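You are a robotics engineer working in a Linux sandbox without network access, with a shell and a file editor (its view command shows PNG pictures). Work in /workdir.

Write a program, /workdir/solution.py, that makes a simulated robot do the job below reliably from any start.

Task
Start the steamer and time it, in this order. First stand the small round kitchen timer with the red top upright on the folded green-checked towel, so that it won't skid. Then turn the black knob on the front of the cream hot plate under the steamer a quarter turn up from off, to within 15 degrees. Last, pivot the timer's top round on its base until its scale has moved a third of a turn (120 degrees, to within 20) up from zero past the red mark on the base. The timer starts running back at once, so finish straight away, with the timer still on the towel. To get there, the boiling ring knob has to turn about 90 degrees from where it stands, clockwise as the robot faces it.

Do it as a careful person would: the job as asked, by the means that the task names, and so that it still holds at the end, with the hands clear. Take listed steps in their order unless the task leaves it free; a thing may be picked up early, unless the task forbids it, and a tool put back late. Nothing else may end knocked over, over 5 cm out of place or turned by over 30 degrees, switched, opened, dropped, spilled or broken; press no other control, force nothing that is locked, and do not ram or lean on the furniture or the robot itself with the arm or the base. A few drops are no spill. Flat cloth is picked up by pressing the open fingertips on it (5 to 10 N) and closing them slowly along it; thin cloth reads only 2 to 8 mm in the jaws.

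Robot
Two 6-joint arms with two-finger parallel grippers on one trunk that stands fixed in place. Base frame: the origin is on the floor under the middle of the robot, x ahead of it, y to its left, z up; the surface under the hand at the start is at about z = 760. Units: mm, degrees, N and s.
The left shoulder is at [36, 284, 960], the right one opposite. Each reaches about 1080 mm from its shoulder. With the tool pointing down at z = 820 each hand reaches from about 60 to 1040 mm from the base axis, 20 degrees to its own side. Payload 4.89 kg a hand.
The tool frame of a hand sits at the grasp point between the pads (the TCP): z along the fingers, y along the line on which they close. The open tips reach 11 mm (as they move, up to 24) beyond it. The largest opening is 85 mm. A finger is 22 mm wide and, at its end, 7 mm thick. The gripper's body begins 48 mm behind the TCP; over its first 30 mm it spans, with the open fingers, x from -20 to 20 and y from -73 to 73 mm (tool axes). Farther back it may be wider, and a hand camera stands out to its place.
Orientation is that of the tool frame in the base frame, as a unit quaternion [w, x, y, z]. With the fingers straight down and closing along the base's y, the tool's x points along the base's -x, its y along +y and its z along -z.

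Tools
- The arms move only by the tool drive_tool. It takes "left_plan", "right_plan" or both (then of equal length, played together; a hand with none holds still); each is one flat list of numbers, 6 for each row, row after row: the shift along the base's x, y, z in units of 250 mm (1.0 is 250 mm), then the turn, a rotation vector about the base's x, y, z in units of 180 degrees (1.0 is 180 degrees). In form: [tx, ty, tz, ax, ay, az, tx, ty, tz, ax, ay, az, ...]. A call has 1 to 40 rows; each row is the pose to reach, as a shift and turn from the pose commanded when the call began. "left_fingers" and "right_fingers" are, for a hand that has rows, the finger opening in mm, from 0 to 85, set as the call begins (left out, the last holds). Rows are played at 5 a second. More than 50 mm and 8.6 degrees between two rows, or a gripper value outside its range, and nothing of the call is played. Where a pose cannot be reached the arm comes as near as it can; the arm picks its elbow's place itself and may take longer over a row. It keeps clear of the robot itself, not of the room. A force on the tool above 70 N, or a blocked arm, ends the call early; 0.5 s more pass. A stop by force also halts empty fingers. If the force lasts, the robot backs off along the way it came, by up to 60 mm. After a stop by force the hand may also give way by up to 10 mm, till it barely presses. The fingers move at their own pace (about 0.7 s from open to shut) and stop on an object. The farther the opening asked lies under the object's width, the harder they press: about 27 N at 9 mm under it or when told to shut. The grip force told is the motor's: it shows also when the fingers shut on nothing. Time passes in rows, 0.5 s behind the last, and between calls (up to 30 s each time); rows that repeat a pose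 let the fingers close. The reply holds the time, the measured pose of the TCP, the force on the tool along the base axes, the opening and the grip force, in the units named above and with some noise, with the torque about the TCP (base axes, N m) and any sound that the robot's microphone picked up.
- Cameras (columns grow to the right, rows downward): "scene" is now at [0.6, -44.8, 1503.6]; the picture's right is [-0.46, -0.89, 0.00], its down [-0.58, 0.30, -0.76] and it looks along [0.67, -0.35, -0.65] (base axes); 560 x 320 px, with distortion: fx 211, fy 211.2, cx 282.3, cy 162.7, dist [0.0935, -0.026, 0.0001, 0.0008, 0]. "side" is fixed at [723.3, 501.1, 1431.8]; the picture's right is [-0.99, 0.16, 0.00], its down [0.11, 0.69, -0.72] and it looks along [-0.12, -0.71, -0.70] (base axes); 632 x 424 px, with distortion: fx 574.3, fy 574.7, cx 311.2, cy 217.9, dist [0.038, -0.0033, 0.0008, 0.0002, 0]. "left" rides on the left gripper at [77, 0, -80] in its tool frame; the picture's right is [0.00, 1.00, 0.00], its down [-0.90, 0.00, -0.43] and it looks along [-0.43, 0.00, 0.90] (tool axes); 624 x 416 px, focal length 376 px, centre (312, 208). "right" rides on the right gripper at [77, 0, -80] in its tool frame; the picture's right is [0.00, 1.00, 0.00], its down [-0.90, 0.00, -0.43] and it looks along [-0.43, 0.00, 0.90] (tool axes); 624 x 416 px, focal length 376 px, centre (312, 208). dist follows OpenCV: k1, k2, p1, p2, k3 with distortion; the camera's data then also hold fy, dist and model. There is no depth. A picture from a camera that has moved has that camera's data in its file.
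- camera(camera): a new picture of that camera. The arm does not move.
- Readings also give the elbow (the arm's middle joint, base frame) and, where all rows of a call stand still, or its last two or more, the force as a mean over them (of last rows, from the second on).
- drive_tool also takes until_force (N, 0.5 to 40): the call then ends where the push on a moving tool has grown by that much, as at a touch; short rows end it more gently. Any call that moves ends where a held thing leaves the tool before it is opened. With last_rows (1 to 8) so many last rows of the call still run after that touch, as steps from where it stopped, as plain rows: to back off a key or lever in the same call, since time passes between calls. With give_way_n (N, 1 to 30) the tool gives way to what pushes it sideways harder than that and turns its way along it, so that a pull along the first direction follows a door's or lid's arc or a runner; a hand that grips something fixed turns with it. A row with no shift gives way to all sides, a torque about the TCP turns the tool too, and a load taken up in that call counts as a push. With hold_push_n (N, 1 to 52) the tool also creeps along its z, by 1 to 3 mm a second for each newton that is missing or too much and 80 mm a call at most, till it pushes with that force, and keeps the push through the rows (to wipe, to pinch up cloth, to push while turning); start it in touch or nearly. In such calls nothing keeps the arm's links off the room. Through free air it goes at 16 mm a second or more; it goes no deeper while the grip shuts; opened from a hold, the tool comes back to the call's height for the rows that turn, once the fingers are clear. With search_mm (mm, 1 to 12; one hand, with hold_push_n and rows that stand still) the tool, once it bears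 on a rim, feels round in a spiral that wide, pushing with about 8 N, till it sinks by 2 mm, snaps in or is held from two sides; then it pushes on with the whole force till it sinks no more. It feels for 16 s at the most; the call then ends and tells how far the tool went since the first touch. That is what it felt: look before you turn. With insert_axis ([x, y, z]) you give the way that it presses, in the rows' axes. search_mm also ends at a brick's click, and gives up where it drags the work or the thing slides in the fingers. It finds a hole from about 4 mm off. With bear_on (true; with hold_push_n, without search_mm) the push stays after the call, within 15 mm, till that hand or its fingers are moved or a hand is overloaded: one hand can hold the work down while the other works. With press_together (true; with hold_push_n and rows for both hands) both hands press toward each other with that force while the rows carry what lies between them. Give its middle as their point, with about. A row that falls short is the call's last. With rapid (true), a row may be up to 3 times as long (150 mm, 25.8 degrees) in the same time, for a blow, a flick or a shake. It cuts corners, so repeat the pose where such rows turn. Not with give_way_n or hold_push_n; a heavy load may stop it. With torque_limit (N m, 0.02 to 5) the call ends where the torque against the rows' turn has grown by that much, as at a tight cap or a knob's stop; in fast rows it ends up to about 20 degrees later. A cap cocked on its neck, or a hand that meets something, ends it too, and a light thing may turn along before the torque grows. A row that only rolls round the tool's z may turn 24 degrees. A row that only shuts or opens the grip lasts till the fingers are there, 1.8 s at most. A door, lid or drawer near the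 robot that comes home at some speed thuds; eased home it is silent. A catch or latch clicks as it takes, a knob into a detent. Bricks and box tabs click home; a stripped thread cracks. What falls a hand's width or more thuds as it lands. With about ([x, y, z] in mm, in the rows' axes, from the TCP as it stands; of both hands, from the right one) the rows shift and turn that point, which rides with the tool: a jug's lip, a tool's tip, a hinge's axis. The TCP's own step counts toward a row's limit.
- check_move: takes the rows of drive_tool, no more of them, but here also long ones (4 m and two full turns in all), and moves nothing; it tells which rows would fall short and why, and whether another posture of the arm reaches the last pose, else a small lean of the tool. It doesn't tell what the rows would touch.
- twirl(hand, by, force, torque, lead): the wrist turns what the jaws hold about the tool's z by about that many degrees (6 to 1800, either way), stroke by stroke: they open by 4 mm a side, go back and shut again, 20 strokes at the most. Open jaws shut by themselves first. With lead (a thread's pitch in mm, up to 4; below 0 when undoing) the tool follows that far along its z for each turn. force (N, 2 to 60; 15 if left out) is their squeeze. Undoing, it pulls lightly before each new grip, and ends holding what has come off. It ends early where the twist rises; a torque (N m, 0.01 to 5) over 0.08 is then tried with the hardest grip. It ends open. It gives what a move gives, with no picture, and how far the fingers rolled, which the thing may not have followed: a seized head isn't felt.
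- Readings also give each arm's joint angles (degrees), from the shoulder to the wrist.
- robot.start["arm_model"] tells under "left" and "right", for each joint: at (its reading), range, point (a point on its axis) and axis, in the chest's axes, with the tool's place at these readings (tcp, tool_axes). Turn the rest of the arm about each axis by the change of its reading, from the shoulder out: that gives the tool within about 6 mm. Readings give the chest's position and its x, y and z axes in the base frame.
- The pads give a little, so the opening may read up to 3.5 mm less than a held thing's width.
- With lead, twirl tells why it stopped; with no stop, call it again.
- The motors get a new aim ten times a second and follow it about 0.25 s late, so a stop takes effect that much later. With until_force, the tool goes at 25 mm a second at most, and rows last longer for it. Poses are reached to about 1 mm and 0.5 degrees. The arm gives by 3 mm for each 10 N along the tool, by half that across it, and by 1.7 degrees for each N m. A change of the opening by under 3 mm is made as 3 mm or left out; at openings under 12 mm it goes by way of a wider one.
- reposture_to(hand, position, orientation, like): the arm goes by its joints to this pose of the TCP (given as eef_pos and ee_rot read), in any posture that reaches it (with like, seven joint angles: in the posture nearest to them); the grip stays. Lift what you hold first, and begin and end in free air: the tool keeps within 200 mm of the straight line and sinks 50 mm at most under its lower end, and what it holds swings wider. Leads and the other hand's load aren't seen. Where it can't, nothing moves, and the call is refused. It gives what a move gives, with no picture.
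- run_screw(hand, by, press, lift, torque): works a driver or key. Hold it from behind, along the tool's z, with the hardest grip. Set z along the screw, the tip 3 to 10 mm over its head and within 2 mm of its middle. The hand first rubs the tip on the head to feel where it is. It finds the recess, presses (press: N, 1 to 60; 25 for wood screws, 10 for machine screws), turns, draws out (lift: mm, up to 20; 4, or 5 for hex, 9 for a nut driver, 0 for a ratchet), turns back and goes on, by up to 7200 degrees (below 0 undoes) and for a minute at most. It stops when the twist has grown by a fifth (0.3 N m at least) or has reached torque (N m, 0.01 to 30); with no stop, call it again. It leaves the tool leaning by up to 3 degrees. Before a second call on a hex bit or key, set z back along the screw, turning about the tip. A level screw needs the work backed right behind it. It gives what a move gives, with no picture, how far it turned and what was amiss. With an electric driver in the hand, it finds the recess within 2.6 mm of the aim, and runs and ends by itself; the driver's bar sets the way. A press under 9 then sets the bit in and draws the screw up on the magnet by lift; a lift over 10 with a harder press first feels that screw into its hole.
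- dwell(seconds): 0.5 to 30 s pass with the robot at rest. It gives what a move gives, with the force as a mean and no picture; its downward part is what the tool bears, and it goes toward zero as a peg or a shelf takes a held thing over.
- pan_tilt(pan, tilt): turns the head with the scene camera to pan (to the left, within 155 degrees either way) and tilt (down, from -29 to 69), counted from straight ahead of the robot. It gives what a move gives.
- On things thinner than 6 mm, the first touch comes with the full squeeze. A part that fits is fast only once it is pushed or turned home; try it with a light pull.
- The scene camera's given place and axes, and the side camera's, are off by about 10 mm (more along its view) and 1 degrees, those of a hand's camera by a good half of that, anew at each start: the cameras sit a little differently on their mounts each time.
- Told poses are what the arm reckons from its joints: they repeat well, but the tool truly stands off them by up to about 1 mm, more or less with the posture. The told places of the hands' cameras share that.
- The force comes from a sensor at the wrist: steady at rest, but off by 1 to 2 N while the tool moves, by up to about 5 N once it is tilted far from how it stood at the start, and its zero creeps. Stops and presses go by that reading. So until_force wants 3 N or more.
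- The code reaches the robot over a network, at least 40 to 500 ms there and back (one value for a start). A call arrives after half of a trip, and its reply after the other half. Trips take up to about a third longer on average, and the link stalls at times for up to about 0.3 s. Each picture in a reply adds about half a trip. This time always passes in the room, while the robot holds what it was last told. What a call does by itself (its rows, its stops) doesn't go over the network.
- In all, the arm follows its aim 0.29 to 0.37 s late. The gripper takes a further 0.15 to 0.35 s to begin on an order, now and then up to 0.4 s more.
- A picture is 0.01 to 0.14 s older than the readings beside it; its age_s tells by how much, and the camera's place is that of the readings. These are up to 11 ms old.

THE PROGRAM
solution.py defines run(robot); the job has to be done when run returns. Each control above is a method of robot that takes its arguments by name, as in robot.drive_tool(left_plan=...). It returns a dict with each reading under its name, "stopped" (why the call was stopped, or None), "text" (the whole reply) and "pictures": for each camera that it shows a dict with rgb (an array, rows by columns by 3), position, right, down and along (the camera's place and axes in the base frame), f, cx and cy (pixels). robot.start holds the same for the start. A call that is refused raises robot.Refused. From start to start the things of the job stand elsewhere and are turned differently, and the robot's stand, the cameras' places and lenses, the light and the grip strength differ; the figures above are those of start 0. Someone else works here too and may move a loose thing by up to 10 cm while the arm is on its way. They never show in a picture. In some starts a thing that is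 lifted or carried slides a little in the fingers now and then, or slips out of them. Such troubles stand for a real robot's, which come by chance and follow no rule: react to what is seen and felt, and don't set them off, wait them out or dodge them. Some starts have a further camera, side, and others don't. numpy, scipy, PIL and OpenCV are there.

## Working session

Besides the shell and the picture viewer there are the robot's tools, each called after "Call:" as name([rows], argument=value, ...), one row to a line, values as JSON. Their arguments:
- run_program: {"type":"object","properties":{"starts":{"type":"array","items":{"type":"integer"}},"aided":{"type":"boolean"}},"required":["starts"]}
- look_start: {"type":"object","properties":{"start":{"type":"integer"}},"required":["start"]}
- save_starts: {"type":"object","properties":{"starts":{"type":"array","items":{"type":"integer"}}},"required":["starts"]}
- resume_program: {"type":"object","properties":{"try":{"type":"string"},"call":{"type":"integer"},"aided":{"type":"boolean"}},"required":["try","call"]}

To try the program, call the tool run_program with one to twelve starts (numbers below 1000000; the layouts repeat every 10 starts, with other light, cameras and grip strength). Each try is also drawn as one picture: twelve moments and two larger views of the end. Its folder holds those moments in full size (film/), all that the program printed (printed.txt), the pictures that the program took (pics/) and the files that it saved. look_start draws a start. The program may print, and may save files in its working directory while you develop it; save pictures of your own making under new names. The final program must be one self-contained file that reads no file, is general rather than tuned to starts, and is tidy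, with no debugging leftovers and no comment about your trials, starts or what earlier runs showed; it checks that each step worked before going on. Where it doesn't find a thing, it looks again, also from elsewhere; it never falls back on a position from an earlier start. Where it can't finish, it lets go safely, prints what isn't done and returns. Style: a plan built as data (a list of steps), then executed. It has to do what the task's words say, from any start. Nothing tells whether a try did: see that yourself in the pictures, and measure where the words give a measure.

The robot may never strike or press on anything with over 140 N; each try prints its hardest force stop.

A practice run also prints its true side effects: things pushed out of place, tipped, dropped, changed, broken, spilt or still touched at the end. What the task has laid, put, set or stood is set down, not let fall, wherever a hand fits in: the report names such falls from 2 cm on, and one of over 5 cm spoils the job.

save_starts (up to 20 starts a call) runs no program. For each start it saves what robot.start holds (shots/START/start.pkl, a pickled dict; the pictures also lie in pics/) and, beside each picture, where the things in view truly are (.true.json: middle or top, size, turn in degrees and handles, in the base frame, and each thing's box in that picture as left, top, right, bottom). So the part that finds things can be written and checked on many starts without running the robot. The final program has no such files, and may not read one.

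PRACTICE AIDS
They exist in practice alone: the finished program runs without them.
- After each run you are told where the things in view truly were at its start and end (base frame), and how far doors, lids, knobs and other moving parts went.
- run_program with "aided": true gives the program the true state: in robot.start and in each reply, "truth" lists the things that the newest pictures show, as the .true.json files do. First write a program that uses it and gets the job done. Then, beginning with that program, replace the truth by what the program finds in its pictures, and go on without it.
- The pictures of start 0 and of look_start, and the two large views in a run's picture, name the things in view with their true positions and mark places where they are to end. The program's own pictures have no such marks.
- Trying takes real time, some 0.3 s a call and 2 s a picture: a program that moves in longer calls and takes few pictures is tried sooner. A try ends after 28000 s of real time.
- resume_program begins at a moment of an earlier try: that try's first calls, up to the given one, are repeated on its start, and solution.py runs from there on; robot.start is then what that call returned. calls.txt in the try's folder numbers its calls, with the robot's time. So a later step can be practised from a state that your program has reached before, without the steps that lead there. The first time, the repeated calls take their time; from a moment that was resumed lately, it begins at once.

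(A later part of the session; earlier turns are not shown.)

```bash
cd /workdir && ls && ls runs && cat runs/009_start0/trace.txt | head -100 && cat dev/trace.py
```

```text
ba.pkl
dev
lst.py
m.png
m2.png
m_hand.png
m_scene.png
m_side.png
main.py
mont.py
pics
pm.py
runs
shots
solution.py
start0
t.py
002_start5
003_start3
004_start13
004_start14
004_start3
004_start4
004_start6
004_start9
005_start3
006_start3
007_start3
008_start3
009_start0
009_start5
[3 6s] fit_camera_mount left (array([ 0.8,  1.9, -2.1,  0.4, -0.3,  0.1]), 1.0)
[5 8s] fit_camera_mount right (array([3.8, 0.8, 0.9, 0.2, 0.5, 0.3]), 0.97)
[8 16s] find_plate right ('[ 878.1 -157.2  806.1] err [-0.9  2.8  1.1]', -0.2)
[11 22s] find_towel scene None
[13 24s] find_towel scene [ 626. -108.  760.] err [19. -1.  0.]
[13 24s] best_grip ('left', 0, -33)
[15 30s] find_towel left [ 606. -108.  760.] err [-1. -1.  0.]
[18 37s] find_timer scene None tilt 0
[20 39s] find_timer scene None tilt 0
[22 42s] find_timer scene None tilt 0
[22 42s] best_grip ('left', 0, -20)
[24 46s] find_timer left [666.1  81.3 760.8] err [1.1 0.3 0.8] tilt 0
[24 46s] best_grip ('left', 0, -18)
[26 49s] find_timer left [666.1  80.8 760.5] err [ 1.1 -0.2  0.5] tilt 0
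[26 49s] best_grip ('left', 0, -18)
[29 53s] find_timer left [664.9  81.2 761. ] err [-0.1  0.2  1. ] tilt 0
[31 59s] find_timer left [664.7  81.1 759.1] err [-0.3  0.1 -0.9] tilt 0
[32 62s] fingers ('left', (0,), 61.2, 26.5, [-0.1, -0.1, 0.4], [665.3, 81.6, 799.0])
[34 63s] find_timer left None tilt 0
[35 67s] STOP stopped in row 2 (left hand): the force on the tool changed by as much as was asked; the commanded pose now li
[36 68s] fingers ('left', (85.0,), 85.3, 0.1, [-0.1, -0.2, 0.5], [665.3, 81.4, 799.4])
[38 72s] best_grip ('left', 0, -34)
[40 75s] find_towel left [ 606. -108.  760.] err [-1. -1.  0.]
[40 75s] best_grip ('left', 0, -18)
[42 78s] find_timer left [666.3  81.4 760.7] err [1.3 0.4 0.7] tilt 0
[42 78s] best_grip ('left', 0, -18)
[45 83s] find_timer left [665.5  81.6 761.1] err [0.5 0.6 1.1] tilt 0
[47 88s] find_timer left [665.2  81.5 758.8] err [ 0.2  0.5 -1.2] tilt 0
[48 91s] fingers ('left', (0,), 61.5, 26.8, [-0.1, 0.0, 0.1], [665.6, 81.5, 798.6])
[50 93s] find_timer left None tilt 0
[51 96s] STOP stopped in row 2 (left hand): the force on the tool changed by as much as was asked; the commanded pose now li
[52 98s] fingers ('left', (85.0,), 85.3, 0.1, [0.2, -0.1, 0.7], [665.4, 81.2, 798.6])
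[54 102s] best_grip ('left', 0, -34)
[56 104s] find_towel left [ 606. -108.  760.] err [-1. -1.  0.]
[56 104s] best_grip ('left', 0, -18)
[58 108s] find_timer left [666.4  81.4 760.8] err [1.4 0.4 0.8] tilt 0
[58 108s] best_grip ('left', 0, -18)
[61 113s] find_timer left [665.5  81.3 760.9] err [0.5 0.3 0.9] tilt 0
[63 118s] find_timer left [665.2  81.  759.6] err [ 0.2 -0.  -0.4] tilt 0
[64 121s] fingers ('left', (0,), 61.2, 27.0, [-0.3, -0.1, 1.0], [666.1, 81.6, 799.4])
[66 123s] find_timer left None tilt 0
[67 126s] STOP stopped in row 2 (left hand): the force on the tool changed by as much as was asked; the commanded pose now li
[68 128s] fingers ('left', (85.0,), 85.3, 0.1, [-0.2, -0.2, 0.6], [666.0, 81.7, 799.5])
[70 132s] best_grip ('left', 0, -34)
[72 134s] find_towel left [ 606. -108.  760.] err [-1. -1.  0.]
[72 134s] best_grip ('left', 0, -18)
[74 138s] find_timer left [666.6  81.7 760.6] err [ 0.6 -0.3  0.6] tilt 0
[74 138s] best_grip ('left', 0, -18)
[77 142s] find_timer left [665.5  81.6 760.8] err [-0.5 -0.4  0.8] tilt 0
[79 148s] find_timer left [665.5  81.6 758.8] err [-0.5 -0.4 -1.2] tilt 0
[80 151s] fingers ('left', (0,), 61.2, 27.1, [-0.1, 0.0, 0.4], [665.6, 81.4, 798.9])
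[82 153s] find_timer left None tilt 0
[83 156s] STOP stopped in row 2 (left hand): the force on the tool changed by as much as was asked; the commanded pose now li
[84 158s] fingers ('left', (85.0,), 85.3, 0.1, [0.0, -0.1, 0.8], [665.6, 81.3, 799.0])
[86 162s] best_grip ('left', 0, -34)
[88 164s] find_towel left [ 606. -108.  760.] err [-1. -1.  0.]
[88 164s] best_grip ('left', 0, -18)
[90 167s] find_timer left [666.6  81.3 760.5] err [0.6 0.3 0.5] tilt 0
[90 167s] best_grip ('left', 0, -18)
[93 172s] find_timer left [665.7  81.4 761.1] err [-0.3  0.4  1.1] tilt 0
[95 177s] find_timer left [665.7  81.2 758.8] err [-0.3  0.2 -1.2] tilt 0
[96 180s] fingers ('left', (0,), 61.2, 26.8, [0.3, 0.0, 0.6], [665.9, 81.5, 798.6])
[98 182s] find_timer left None tilt 0
[99 185s] STOP stopped in row 2 (left hand): the force on the tool changed by as much as was asked; the commanded pose now li
[100 187s] fingers ('left', (85.0,), 85.3, 0.1, [-0.3, -0.3, 0.7], [666.1, 81.4, 798.8])
[102 191s] best_grip ('left', 0, -34)
[104 194s] find_towel left [ 606. -108.  760.] err [-1. -1.  0.]
[104 194s] best_grip ('left', 0, -18)
[106 197s] find_timer left [666.7  81.6 760.5] err [0.7 0.6 0.5] tilt 0
[106 197s] best_grip ('left', 0, -18)
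[109 201s] find_timer left [666.   81.4 761.3] err [-0.   0.4  1.3] tilt 0
[111 207s] find_timer left [665.8  81.2 759.1] err [-0.2  0.2 -0.9] tilt 0
[112 210s] fingers ('left', (0,), 61.2, 26.5, [-0.3, 0.2, 0.4], [665.6, 81.0, 799.2])
[114 212s] find_timer left None tilt 0
[115 215s] STOP stopped in row 2 (left hand): the force on the tool changed by as much as was asked; the commanded pose now li
[116 217s] fingers ('left', (85.0,), 85.3, 0.1, [0.0, -0.1, 0.9], [665.7, 81.5, 799.4])
[118 221s] best_grip ('left', 0, -34)
[120 223s] find_towel left [ 606. -108.  760.] err [-1. -1.  0.]
[120 223s] best_grip ('left', 0, -18)
[122 226s] find_timer left [667.   81.2 760.5] err [1.  0.2 0.5] tilt 0
[122 226s] best_grip ('left', 0, -18)
[125 231s] find_timer left [666.   81.5 760.9] err [-0.   0.5  0.9] tilt 0
[127 236s] find_timer left [666.   81.1 759.2] err [ 0.   0.1 -0.8] tilt 0
[128 239s] fingers ('left', (0,), 61.2, 26.6, [-0.4, 0.0, 0.6], [666.4, 81.2, 798.8])
[130 241s] find_timer left None tilt 0
[131 244s] STOP stopped in row 2 (left hand): the force on the tool changed by as much as was asked; the commanded pose now li
[132 246s] fingers ('left', (85.0,), 85.3, 0.0, [0.1, 0.1, 0.8], [666.5, 81.0, 799.1])


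# ======== development tracing (not part of the final program)
np.set_printoptions(precision=1, suppress=True, linewidth=200)
_J = {}
_call = Job.call
def _c(self, control, **a):
    r = _call(self, control, **a); _J['job'] = self; _J['n'] = _J.get('n', 0) + 1
    for t in r.get('truth') or []: _J[t['name']] = t
    if control == 'camera':
        import pickle
        _J['cam'] = a['camera']
        pickle.dump(dict(pic=dict(r['pictures'][a['camera']], rgb=None), err={h.name: h.mount_error for h in self.hands}, state={k: v for k, v in self.state.items() if k not in ('pictures', 'arm_model')},
                         truth={k: v for k, v in _J.items() if isinstance(v, dict)}, plate=None if self.plate is None else tuple(self.plate)), open('c%03d.pkl' % _J['n'], 'wb'))
    if r.get('stopped'): _p('STOP', r['stopped'][:110])
    for l in r['text'].split('\n'):
        if any(w in l for w in ('sound', 'heard', 'thud', 'click', 'short')): _p('TEXT', l[:150])
    return r
Job.call = _c
def _p(*a):
    s = ' '.join(str(x) for x in a)
    open('trace.txt', 'a').write('[%d %.0fs] %s\n' % (_J['n'], _J['job'].state['t'], s))
def _wrap(name, show):
    f = globals()[name]
    def g(*a, **k):
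        r = f(*a, **k); _p(name, _J.get('cam'), show(r, *a)); return r
    globals()[name] = g
def _d(r, n, key='centre', off=0):
    if r is None or n not in _J: return r
    return '%s err %s' % (r, r - np.array(_J[n][key]) + off)
_wrap('find_timer', lambda r, *a: '%s tilt %s' % (_d(r, 'kitchen timer', off=17 * Z), _J.get('kitchen timer', {}).get('tilt')))
_wrap('find_towel', lambda r, *a: _d(r, 'folded tea towel', off=8 * Z))
_wrap('find_plate', lambda r, *a: r and (_d(r.position, 'boiling ring knob', 'pivot'), round(float(azimuth(r.axes[:, 0])), 1)))
_wrap('read_knob', lambda r, *a: (r, _J.get('boiling ring knob', {}).get('now')))
_wrap('fit_camera_mount', lambda r, *a: (r[0], round(float(r[1]), 2)))
_wrap('read_scale', lambda r, *a: ([None if v is None else round(float(wrap(v)), 1) for v in r], 'true mark', 'dial' in _J and wrap(_J['kitchen timer']['yaw'] - 90), 'dial', _J.get('dial', {}).get('now')))
def _m(cls, name, show):
    f = getattr(cls, name)
    def g(self, *a, **k):
        r = f(self, *a, **k); _p(name, show(self, r, *a)); return r
    setattr(cls, name, g)
_m(Job, 'read_dial', lambda s, r, *a: np.array(s.dial))
_m(Job, 'twist_dial', lambda s, r, *a: (np.array(s.dial), s.worker.reading('wrist_force'), s.worker.reading('eef_pos')))
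_m(Job, 'twist_knob', lambda s, r, *a: a)
_m(Hand, 'fingers', lambda s, r, *a: (s.name, a, s.reading('width'), s.reading('gripper_force'), s.reading('wrist_force'), s.reading('eef_pos')))
_m(Job, 'best_grip', lambda s, r, *a: (s.worker.name, r[1], round(float(azimuth(-r[0].axes[:, 0])))))
```

```bash
cd /workdir && sed -n 1,480p main.py
```

```text
"""Stand the kitchen timer on the towel, switch the hot plate on, then wind the timer.

Lengths are in mm, angles in degrees and places in the base frame, unless said otherwise.
"""
from collections import namedtuple
from itertools import product

import cv2
import numpy as np
from scipy.optimize import least_squares
from scipy.spatial.transform import Rotation

X, Y, Z = np.eye(3)
TABLE = 760.0

# What the task asks for.
KNOB_GOAL = 90.0
DIAL_GOAL = 120.0
RUN_BACK = 1.0              # degrees a second by which a wound timer unwinds
LEAVING_TIME = 5.0          # seconds from letting go of the wound timer to the end

# The timer, with heights above its foot.
TIMER_RADIUS, TIMER_HEIGHT = 31.0, 63.0
DOME_RINGS = ((30.5, 50.4), (28.2, 57.0), (26.0, 58.7), (19.0, 61.9))   # radius, height
MARK_HEIGHTS, NUMERAL_HEIGHTS = (25.5, 31.5), (44.5, 48.5)
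CARRY_GRIP = 38.0           # TCP height at which the pads hold both base and top
DIAL_GRIP = 59.0            # TCP height at which they hold the top alone
CARRY_LIFT = 35.0

# The folded towel.
TOWEL_SIDE, TOWEL_THICKNESS, TOWEL_FACE = 160.0, 17.0, 9.0

# The hot plate, in a frame at the knob's root: x into the panel, y to the left, z up.
KNOB_HEIGHT = 45.0
PANEL_HALF_WIDTH, PANEL_BOTTOM, PANEL_TOP = 150.0, -21.5, 28.5
BAR_FRONT, BAR_MIDDLE, BAR_THICKNESS = 24.0, 19.0, 9.0
POINTER_SPAN = (4.0, 14.0)
PLATE_HALF, POT_RADIUS, POT_BOTTOM = 181.0, 227.0, 53.0

# The arm and its hand; spheres are x, y, z and radius in the tool frame.
ARM_LENGTH, ARM_OFFSET, WRIST_LINK, TOOL_LENGTH = 817.0, 134.0, 100.0, 242.0
ROLL_LIMIT = 165.0
OPEN = 85.0
DOWN = np.diag([-1.0, 1.0, -1.0])
CAMERA_PLACE = np.array([77.0, 0.0, -80.0])
CAMERA_AXES = np.array([[0, -0.9021, -0.4316], [1, 0, 0], [0, -0.4316, 0.9021]])
HAND_SPHERES = np.array([(0, 0, -z, 38) for z in range(105, 270, 27)]
                        + [(-39, y, -z, 18) for y in (-11, 11) for z in (84, 106)]
                        + [(0, 0, -68, 24), (84, 0, -90, 22), (55, 0, -108, 12)], float)


class Trouble(Exception):
    """Something kept a step from going as planned."""


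# ---------------------------------------------------------------- geometry

class Pose(namedtuple("Pose", "position axes")):
    """A frame: its origin, and its axes as the columns of a matrix."""

    def to_world(self, points):
        return self.position + np.asarray(points, float) @ self.axes.T

    def to_local(self, points):
        return (np.asarray(points, float) - self.position) @ self.axes

    def shifted(self, shift):
        return Pose(self.position + shift, self.axes)

    def back(self, distance):
        return self.shifted(-distance * self.axes[:, 2])


def turn(axis, degrees):
    return Rotation.from_rotvec(np.asarray(axis) * np.radians(degrees)).as_matrix()


def compass(degrees):
    """Level unit vectors at these azimuths."""
    angle = np.radians(degrees)
    return np.stack([np.cos(angle), np.sin(angle), np.zeros_like(angle)], -1)


def azimuth(vector):
    return np.degrees(np.arctan2(vector[1], vector[0]))


def wrap(degrees, period=360.0):
    return (degrees + period / 2) % period - period / 2


def unit(vector):
    return vector / np.linalg.norm(vector, axis=-1, keepdims=True)


def level_distance(a, b):
    return np.linalg.norm((a - b)[..., :2], axis=-1)


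def at_height(point, height):
    return np.array([point[0], point[1], height])


def tool_down(yaw=0.0, tilt=0.0):
    """Fingers down, tilted forward about the line on which they close, then yawed."""
    return turn(Z, yaw) @ turn(Y, -tilt) @ DOWN


def tool_level(yaw, dip, bar_angle=0.0):
    """Fingers forward and dipped, camera on top, pads along a bar turned clockwise about x."""
    along = tool_down(yaw, 90 - dip)[:, 2]
    across = unit(np.cross(along, turn(X, bar_angle) @ Z))
    return np.column_stack([np.cross(across, along), across, along])


def between(start, poses, step, turn_step=8.0):
    """Poses that lead from start through the given ones, at most one step apart."""
    path = []
    for end in poses:
        shift = end.position - start.position
        spin = Rotation.from_matrix(end.axes @ start.axes.T).as_rotvec(degrees=True)
        count = int(max(np.linalg.norm(shift) / step, np.linalg.norm(spin) / turn_step)) + 1
        path += [Pose(start.position + shift * part, turn(spin, part) @ start.axes)
                 for part in np.arange(1, count + 1) / count]
        start = end
    return path


def box_distance(points, middle, half):
    return np.linalg.norm(np.maximum(np.abs(points - middle) - half, 0), axis=-1)


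def cylinder_distance(points, foot, radius, height):
    up = points[:, 2] - foot[2]
    return np.hypot(np.maximum(level_distance(points, foot) - radius, 0),
                    np.maximum(np.maximum(-up, up - height), 0))


def steamer_distance(points, plate):
    """Distance of points from the hot plate, the steamer on it and the steamer's handles."""
    local = plate.to_local(points) - PLATE_HALF * X
    return np.min([box_distance(local, 0, (PLATE_HALF, PLATE_HALF, 35)),
                   cylinder_distance(local, POT_BOTTOM * Z, POT_RADIUS, 480),
                   box_distance(local, 280 * Z, (60, 292, 105))], axis=0)


# ---------------------------------------------------------------- pictures

class View:
    """A picture, the pose of its camera and a mask of what the robot's fingers hide."""

    def __init__(self, picture, camera=None):
        self.camera = camera or Pose(np.array(picture["position"], float), np.column_stack(
            [picture["right"], picture["down"], picture["along"]]))
        self.focal = np.array([picture["f"], picture.get("fy", picture["f"])], float)
        self.centre = np.array([picture["cx"], picture["cy"]], float)
        self.radial = np.array(picture.get("dist", (0, 0)), float)[:2]
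        self.rgb = cv2.GaussianBlur(np.asarray(picture["rgb"], np.float32), (0, 0), 0.7)
        self.bright = self.rgb.max(axis=2)
        self.hidden = np.zeros(self.bright.shape, np.uint8)

    def stretch(self, flat):
        square = np.minimum((flat ** 2).sum(-1, keepdims=True), 3.5)
        return 1 + self.radial[0] * square + self.radial[1] * square ** 2

    def pixels(self, local):
        flat = local[..., :2] / np.maximum(local[..., 2:], 1e-3)
        return flat * self.stretch(flat) * self.focal + self.centre

    def project(self, points):
        return self.pixels(self.camera.to_local(points))

    def hit(self, pixels, height):
        """Where the rays through these pixels meet a level plane."""
        flat = bent = (np.asarray(pixels, float) - self.centre) / self.focal
        for _ in range(5):
            flat = bent / self.stretch(flat)
        rays = np.concatenate([flat, np.ones_like(flat[..., :1])], -1) @ self.camera.axes.T
        length = (self.camera.position[2] - height) / np.maximum(-rays[..., 2:], 1e-3)
        return self.camera.position + rays * length

    def sample(self, image, points):
        """Values of image at a grid of points; nan where they are out of sight."""
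        pixels = self.project(points)
        values = pick(np.where(self.hidden, np.nan, image), pixels)
        inside = (pixels >= 0) & (pixels <= np.array(image.shape[::-1]) - 1)
        return np.where(inside.all(-1), values, np.nan)

    def hide(self, points):
        """Mask the convex body with these corners."""
        pixels = np.clip(self.project(points), -5000, 5000).astype(np.int32)
        cv2.fillConvexPoly(self.hidden, cv2.convexHull(pixels), 1)

    def tints(self):
        """How much greener, and how much bluer, than the bare table each pixel is."""
        red, green, blue = np.log(self.rgb + 10).transpose(2, 0, 1)
        greenness, blueness = green - (red + blue) / 2, blue - red
        plain = (self.bright > np.percentile(self.bright, 40)) & (np.abs(blueness) < 0.35)
        smooth = cv2.blur(greenness, (5, 5))
        return greenness - np.percentile(smooth[plain], 25), blueness - np.median(blueness[plain])


def pick(image, pixels):
    pixels = np.clip(pixels, -1e4, 1e4).astype(np.float32)
    return cv2.remap(image.astype(np.float32), pixels[..., 0], pixels[..., 1],
                     cv2.INTER_LINEAR, borderMode=cv2.BORDER_REPLICATE)


def edge_points(edges):
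    """Points, directions and bright sides along edges given as (from, to, bright side, count)."""
    rows = [(point, np.subtract(b, a), bright)
            for a, b, bright, count in edges for point in np.linspace(a, b, count)]
    return np.array(rows, float).transpose(1, 0, 2)


def edge_normals(project, edges, values):
    points, directions, bright = edges
    pixels = project(points, values)
    normals = unit((project(points + 0.01 * directions, values) - pixels)[:, ::-1] * [1, -1])
    side = ((project(points + 0.1 * bright, values) - pixels) * normals).sum(1)
    return normals * np.sign(side)[:, None]


def fit_edges(image, project, edges, values, prior, spread, reaches):
    """Adjust values till project(points, values) lies on the image's dark-to-bright steps.

    Returns them with the share of the points that then lie on such a step.
    """
    points, normals = edges[0], edge_normals(project, edges, values)
    for reach in reaches:
        offsets = np.arange(-reach - 0.5, reach + 0.6, 0.25)
        pixels = project(points, values)
        profiles = pick(image, pixels[:, None] + normals[:, None] * offsets[:, None])
        slopes = profiles[:, 4:] - profiles[:, :-4]
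        peaks = offsets[2:-2][slopes.argmax(1)]
        weights = np.maximum(slopes - 0.6 * slopes.max(1, keepdims=True), 1e-9)
        weights *= np.abs(offsets[2:-2] - peaks[:, None]) <= 2
        steps = pixels + normals * (weights @ offsets[2:-2] / weights.sum(1))[:, None]
        clear = slopes.max(1) > 2.5

        def misses(trial):
            return ((project(points, trial) - steps) * normals).sum(1)

        values = least_squares(lambda trial: np.r_[2 * misses(trial)[clear], (trial - prior) / spread],
                               values, loss="soft_l1").x
    return values, np.mean(clear & (np.abs(misses(values)) < 1))


def mounted_camera(error):
    """A hand camera's pose in the tool frame, given its mounting error (shift, turn)."""
    return Pose(CAMERA_PLACE + error[:3], CAMERA_AXES @ turn(error[3:], 1))


def fit_camera_mount(view, brightest, opening):
    """Mounting error of a hand camera, from the outline of the open finger pads."""
    inner = opening / 2 - 0.2
    outline = (((-7, inner, 10), (7, inner, 10), -Y, 10),
               ((-10.4, inner, 6), (-10.4, inner, -15), -Y, 14),
               ((10.5, inner + 1.7, 7.9), (10.5, inner + 5.7, 7.9), Z, 8),
               ((10.4, inner + 7.3, 5.2), (10.4, inner + 7.3, 2), Y, 4))
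    edges = edge_points([(mirror * a, mirror * b, mirror * bright, count)
                         for mirror in np.array([(1, 1, 1), (1, -1, 1)])
                         for a, b, bright, count in outline])

    def project(points, error):
        return view.pixels(mounted_camera(error).to_local(points))

    span = np.arange(-22.0, 23.0)
    shifts = np.array(list(product(span[4:-4], span[4:-4], span[::2]))) @ CAMERA_AXES.T
    pixels = project(edges[0] - shifts[:, None], np.zeros(6))
    across = 4 * edge_normals(project, edges, np.zeros(6))
    level = np.log(cv2.GaussianBlur(brightest, (0, 0), 1.3) + 8)
    contrast = np.clip(pick(level, pixels + across) - pick(level, pixels - across), -0.3, 0.7)
    rough = np.r_[shifts[contrast.mean(1).argmax()], 0, 0, 0]
    return fit_edges(brightest, project, edges, rough, 0, np.repeat([6, 0.4], 3), (6, 3, 2.5))


GRID_STEP = 4.0
TABLE_GRID = np.stack(np.meshgrid(np.arange(250, 1300, GRID_STEP), np.arange(-700, 800, GRID_STEP),
                                  [TABLE], indexing="ij"), -1)[:, :, 0]


def match_rectangle(votes, size, yaws, near=None):
    """Middle and yaw of the rectangle on the table grid with most votes inside and fewest round it."""
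    reach = int(np.hypot(*size) / 2 / GRID_STEP) + 6
    cells = np.mgrid[-reach:reach + 1, -reach:reach + 1].transpose(1, 2, 0) * GRID_STEP
    pull = 0 if near is None else np.minimum(level_distance(TABLE_GRID, near), 150) * 0.15
    found = []
    for yaw in yaws:
        beyond = (np.abs(cells @ turn(Z, yaw)[:2, :2]) - np.array(size) / 2).max(-1)
        kernel = np.where(beyond <= 0, 1.0, -0.5 * (beyond <= 16))
        score = cv2.filter2D(np.nan_to_num(votes), -1, kernel, borderType=cv2.BORDER_CONSTANT) - pull
        found.append((score.max(), yaw, np.unravel_index(score.argmax(), score.shape)))
    _, yaw, cell = max(found)
    return Pose(TABLE_GRID[cell], turn(Z, yaw))


def find_towel(view, near=None):
    """Middle of the green-checked towel on the table, or None."""
    green, blue = (view.sample(tint, TABLE_GRID + TOWEL_FACE * Z) for tint in view.tints())
    votes = np.where(blue > 0.15, -1, np.clip((green - 0.045) / 0.025, -1, 1))
    square = match_rectangle(votes, (TOWEL_SIDE, TOWEL_SIDE), range(0, 90, 5), near)
    inside = np.abs(square.to_local(TABLE_GRID)).max(-1) < TOWEL_SIDE / 2 - 6
    seen = inside & np.isfinite(votes)
    if seen.sum() < 0.25 * inside.sum() or votes[seen].mean() < 0.7:
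        return None
    checked = np.ptp(np.percentile(green[seen], (10, 95))) > 0.07
    return square.position if checked else None


def find_plate(view):
    """Frame of the hot plate at the knob's root, from its dark green front panel, or None."""
    points = TABLE_GRID + (KNOB_HEIGHT + (PANEL_BOTTOM + PANEL_TOP) / 2) * Z
    green, blue, dark = (view.sample(cv2.blur(image, (3, 3)), points) for image in
                         (*view.tints(), view.bright / np.percentile(view.bright, 70)))
    votes = np.where((dark > 0.6) | (np.abs(blue) > 0.3), -1, np.clip((green - 0.04) / 0.03, -1, 1))
    rough = match_rectangle(votes, (44, 2 * PANEL_HALF_WIDTH), range(-45, 46, 3))
    half, low, high = PANEL_HALF_WIDTH, PANEL_BOTTOM, PANEL_TOP
    edges = edge_points([edge for side in (-1, 1) for edge in (
        ((1, side * 30, high), (1, side * (half - 5), high), Z, 14),
        ((1, side * 45, low), (1, side * (half - 5), low), -Z, 12),
        ((1, side * half, low + 5), (1, side * half, high - 5), side * Y, 14))])

    def frame(values):
        return Pose(values[:3], turn(Z, values[3]))

    guess = np.r_[rough.position + KNOB_HEIGHT * Z, azimuth(rough.axes[:, 0])]
    values, share = fit_edges(view.bright, lambda local, trial: view.project(frame(trial).to_world(local)),
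                              edges, guess, guess, np.array([30, 30, 5, 10]), (9, 5, 3, 2))
    return frame(values) if share > 0.7 else None


def read_knob(view, plate):
    """Angle of the knob's white pointer, clockwise from off, or None if it isn't in its place."""
    inner, outer = POINTER_SPAN
    line = [(0, 0, r) for r in np.linspace(inner + 0.7, outer - 0.7, 8)]
    rest = [(0, y, r) for _, _, r in line for y in (-2.8, 2.8)] + [(0, 0, r) for r in range(-10, 3, 3)]
    angles = np.arange(-30, 190, 1.5)
    shifts = np.array(list(product([-BAR_FRONT], *[np.arange(-4, 4.1, 0.5)] * 2)))
    local = np.array([np.array(line + rest) @ turn(X, angle).T for angle in angles])
    points = plate.to_world(local[:, None] + shifts[:, None]).reshape(len(angles), -1, 3)
    values = view.sample(view.rgb.min(axis=2), points).reshape(len(angles), len(shifts), -1)
    white, black = values[..., :len(line)], values[..., len(line):]
    contrast = np.nan_to_num(white.mean(-1) - white.std(-1) - black.mean(-1) - black.std(-1))
    best = np.unravel_index(contrast.argmax(), contrast.shape)
    return angles[best[0]] if contrast[best] > 0.4 * black[best].mean() + 8 else None


RING = compass(np.arange(0, 360, 7.5))
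DOME = np.vstack([radius * RING + height * Z for radius, height in DOME_RINGS])


def timer_hull(foot, margin=4.0):
    return foot + np.vstack([(TIMER_RADIUS + margin) * RING + height * Z for height in (0, TIMER_HEIGHT)])


def red_outlines(view):
    """For each red blob: how far it extends in each direction of RING, and where that is visible."""
    red, green, blue = cv2.resize(view.rgb + 8, None, fx=2, fy=2).transpose(2, 0, 1)
    mask = (red > 1.6 * np.maximum(green, blue)).astype(np.uint8)
    size = 2 * int(view.focal[0] / 90) + 1
    mask = cv2.morphologyEx(mask, cv2.MORPH_OPEN, cv2.getStructuringElement(cv2.MORPH_ELLIPSE, (size, size)))
    cut = cv2.dilate(view.hidden, np.ones((5, 5), np.uint8), borderType=cv2.BORDER_CONSTANT, borderValue=1)
    for contour in cv2.findContours(mask, cv2.RETR_EXTERNAL, cv2.CHAIN_APPROX_NONE)[0]:
        if cv2.contourArea(contour) > 60:
            pixels = contour[:, 0] / 2 - 0.25
            extents = pixels @ RING[:, :2].T
            column, row = (contour[extents.argmax(0), 0] // 2).T
            yield pixels.mean(0), extents.max(0), cut[row, column] == 0


def find_timer(view, plate, level=TABLE + TOWEL_THICKNESS / 2):
    """Foot of the upright timer, from the outline of its red top, or None."""
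    found = []
    for middle, extents, visible in red_outlines(view):
        guess = at_height(view.hit(middle, level + 57), level)
        if visible.mean() < 0.25 or guess[0] > TABLE_GRID[-1, 0, 0]:
            continue
        radius = TIMER_RADIUS * view.focal[0] / view.camera.to_local(guess + 57 * Z)[2]

        def misses(foot):
            return ((view.project(foot + DOME) @ RING[:, :2].T).max(0) - extents)[visible]

        foot = least_squares(lambda trial: np.r_[misses(trial), (trial[2] - level) / 5], guess,
                             loss="soft_l1").x
        miss = np.sqrt(np.mean(misses(foot) ** 2)) / (0.9 + 0.025 * radius)
        if miss < 1 and abs(foot[2] - level) < 28 and steamer_distance(timer_hull(foot, -15), plate).min() > 0:
            found.append((miss, tuple(foot)))
    return np.array(min(found)[1]) if found else None


def read_scale(view, foot):
    """Azimuths of the red mark on the timer's base (None if out of sight) and of a numeral."""
    facing = azimuth(view.camera.position - foot)
    angles = facing + np.arange(-48, 48.1, 0.5)

    def unrolled(image, heights):
        points = foot + TIMER_RADIUS * compass(angles) + np.linspace(*heights, 7)[:, None, None] * Z
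        return view.sample(image, points)

    def smooth(values, degrees):
        return np.convolve(np.nan_to_num(values), unit(np.ones(2 * degrees + 1)) ** 2, "same")

    red = np.median(unrolled(np.log((view.rgb[..., 0] + 8) / (view.rgb[..., 1] + 8)), MARK_HEIGHTS), axis=0)
    red = smooth(red - np.median(np.nan_to_num(red)), 2)
    mark = angles[red.argmax()] if red.max() > 0.25 and 6 < red.argmax() < len(red) - 7 else None
    band = unrolled(view.bright, NUMERAL_HEIGHTS).mean(axis=0)
    paper = cv2.morphologyEx(np.nan_to_num(band)[None], cv2.MORPH_CLOSE, np.ones((1, 45), np.uint8))[0]
    ink = np.nan_to_num(1 - band / np.maximum(paper, 1))
    darkest = angles[np.where(np.abs(angles - facing) <= 34, smooth(ink, 17), 0).argmax()]
    weights = ink * (np.abs(angles - darkest) < 13) + 1e-9
    return mark, np.average(angles, weights=weights)


def find_clutter(view):
    """Table points at which the picture shows the edge of something."""
    level = np.log(cv2.GaussianBlur(view.bright, (0, 0), 1.0) + 20)
    slope = np.hypot(*np.gradient(level))
    return TABLE_GRID[view.sample(cv2.dilate(slope, np.ones((3, 3), np.uint8)), TABLE_GRID) > 0.06]


# ---------------------------------------------------------------- the robot

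class Hand:
    """One arm with its gripper and its camera."""

    def __init__(self, job, name):
        self.job, self.name = job, name
        self.side = 1 if name == "left" else -1
        self.base = np.add(job.state["chest position"], job.state["arm_model"][name]["point"][0])
        self.mount_error = np.zeros(6)

    def reading(self, what):
        return self.job.state[f"{self.name}_{what}"]

    @property
    def pose(self):
        return Pose(np.array(self.reading("eef_pos"), float),
                    Rotation.from_quat(np.roll(self.reading("ee_rot"), -1)).as_matrix())

    @property
    def flipped(self):
        """Whether the wrist is turned over, so that it rides above fingers that point forward."""
        return self.reading("joint angles")[5] < 0

    @property
    def roll(self):
        """How far the wrist has turned a hand that points down, anticlockwise from above."""
        return self.side * self.reading("joint angles")[6]

    def holds(self, width):
        return abs(self.reading("width") - width) < 7 and self.reading("gripper_force") > 4

    def bearing(self, point):
        """Azimuth of the arm's plane when its wrist is over this point."""
        offset = np.arcsin(min(ARM_OFFSET / level_distance(point, self.base), 1))
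        return azimuth(point - self.base) + self.side * np.degrees(offset)

    def spheres(self, pose, flipped, opening):
        """Middles and radii of spheres that cover hand and wrist, or None if out of reach."""
        wrist = pose.back(TOOL_LENGTH).position
        right = compass(self.bearing(wrist) - 90)
        link = unit(np.cross(right, pose.axes[:, 2])) * (1 if flipped else -1)
        joint, outward = wrist + WRIST_LINK * link, -self.side * right
        if not 220 < np.linalg.norm(joint + ARM_OFFSET * outward - self.base) < ARM_LENGTH - 12:
            return None
        knuckles = [(0, side * (30 + opening * 0.3), -55, 20) for side in (-1, 1)]
        hand = np.vstack([HAND_SPHERES, knuckles])
        arm = [wrist + link * d for d in (60, 125)] + [joint + outward * d for d in (60, 110, 155)]
        return np.vstack([pose.to_world(hand[:, :3]), arm]), np.r_[hand[:, 3], [42] * len(arm)]

    def drive(self, poses, step=45.0, **options):
        """Move through the poses in straight lines; False if a guard ended the move early."""
        path = between(self.pose, poses, step)
        path.append(path[-1])
        for first in range(0, len(path), 40):
            start = self.pose
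            rows = [np.r_[(pose.position - start.position) / 250,
                          Rotation.from_matrix(pose.axes @ start.axes.T).as_rotvec() / np.pi]
                    for pose in path[first:first + 40]]
```

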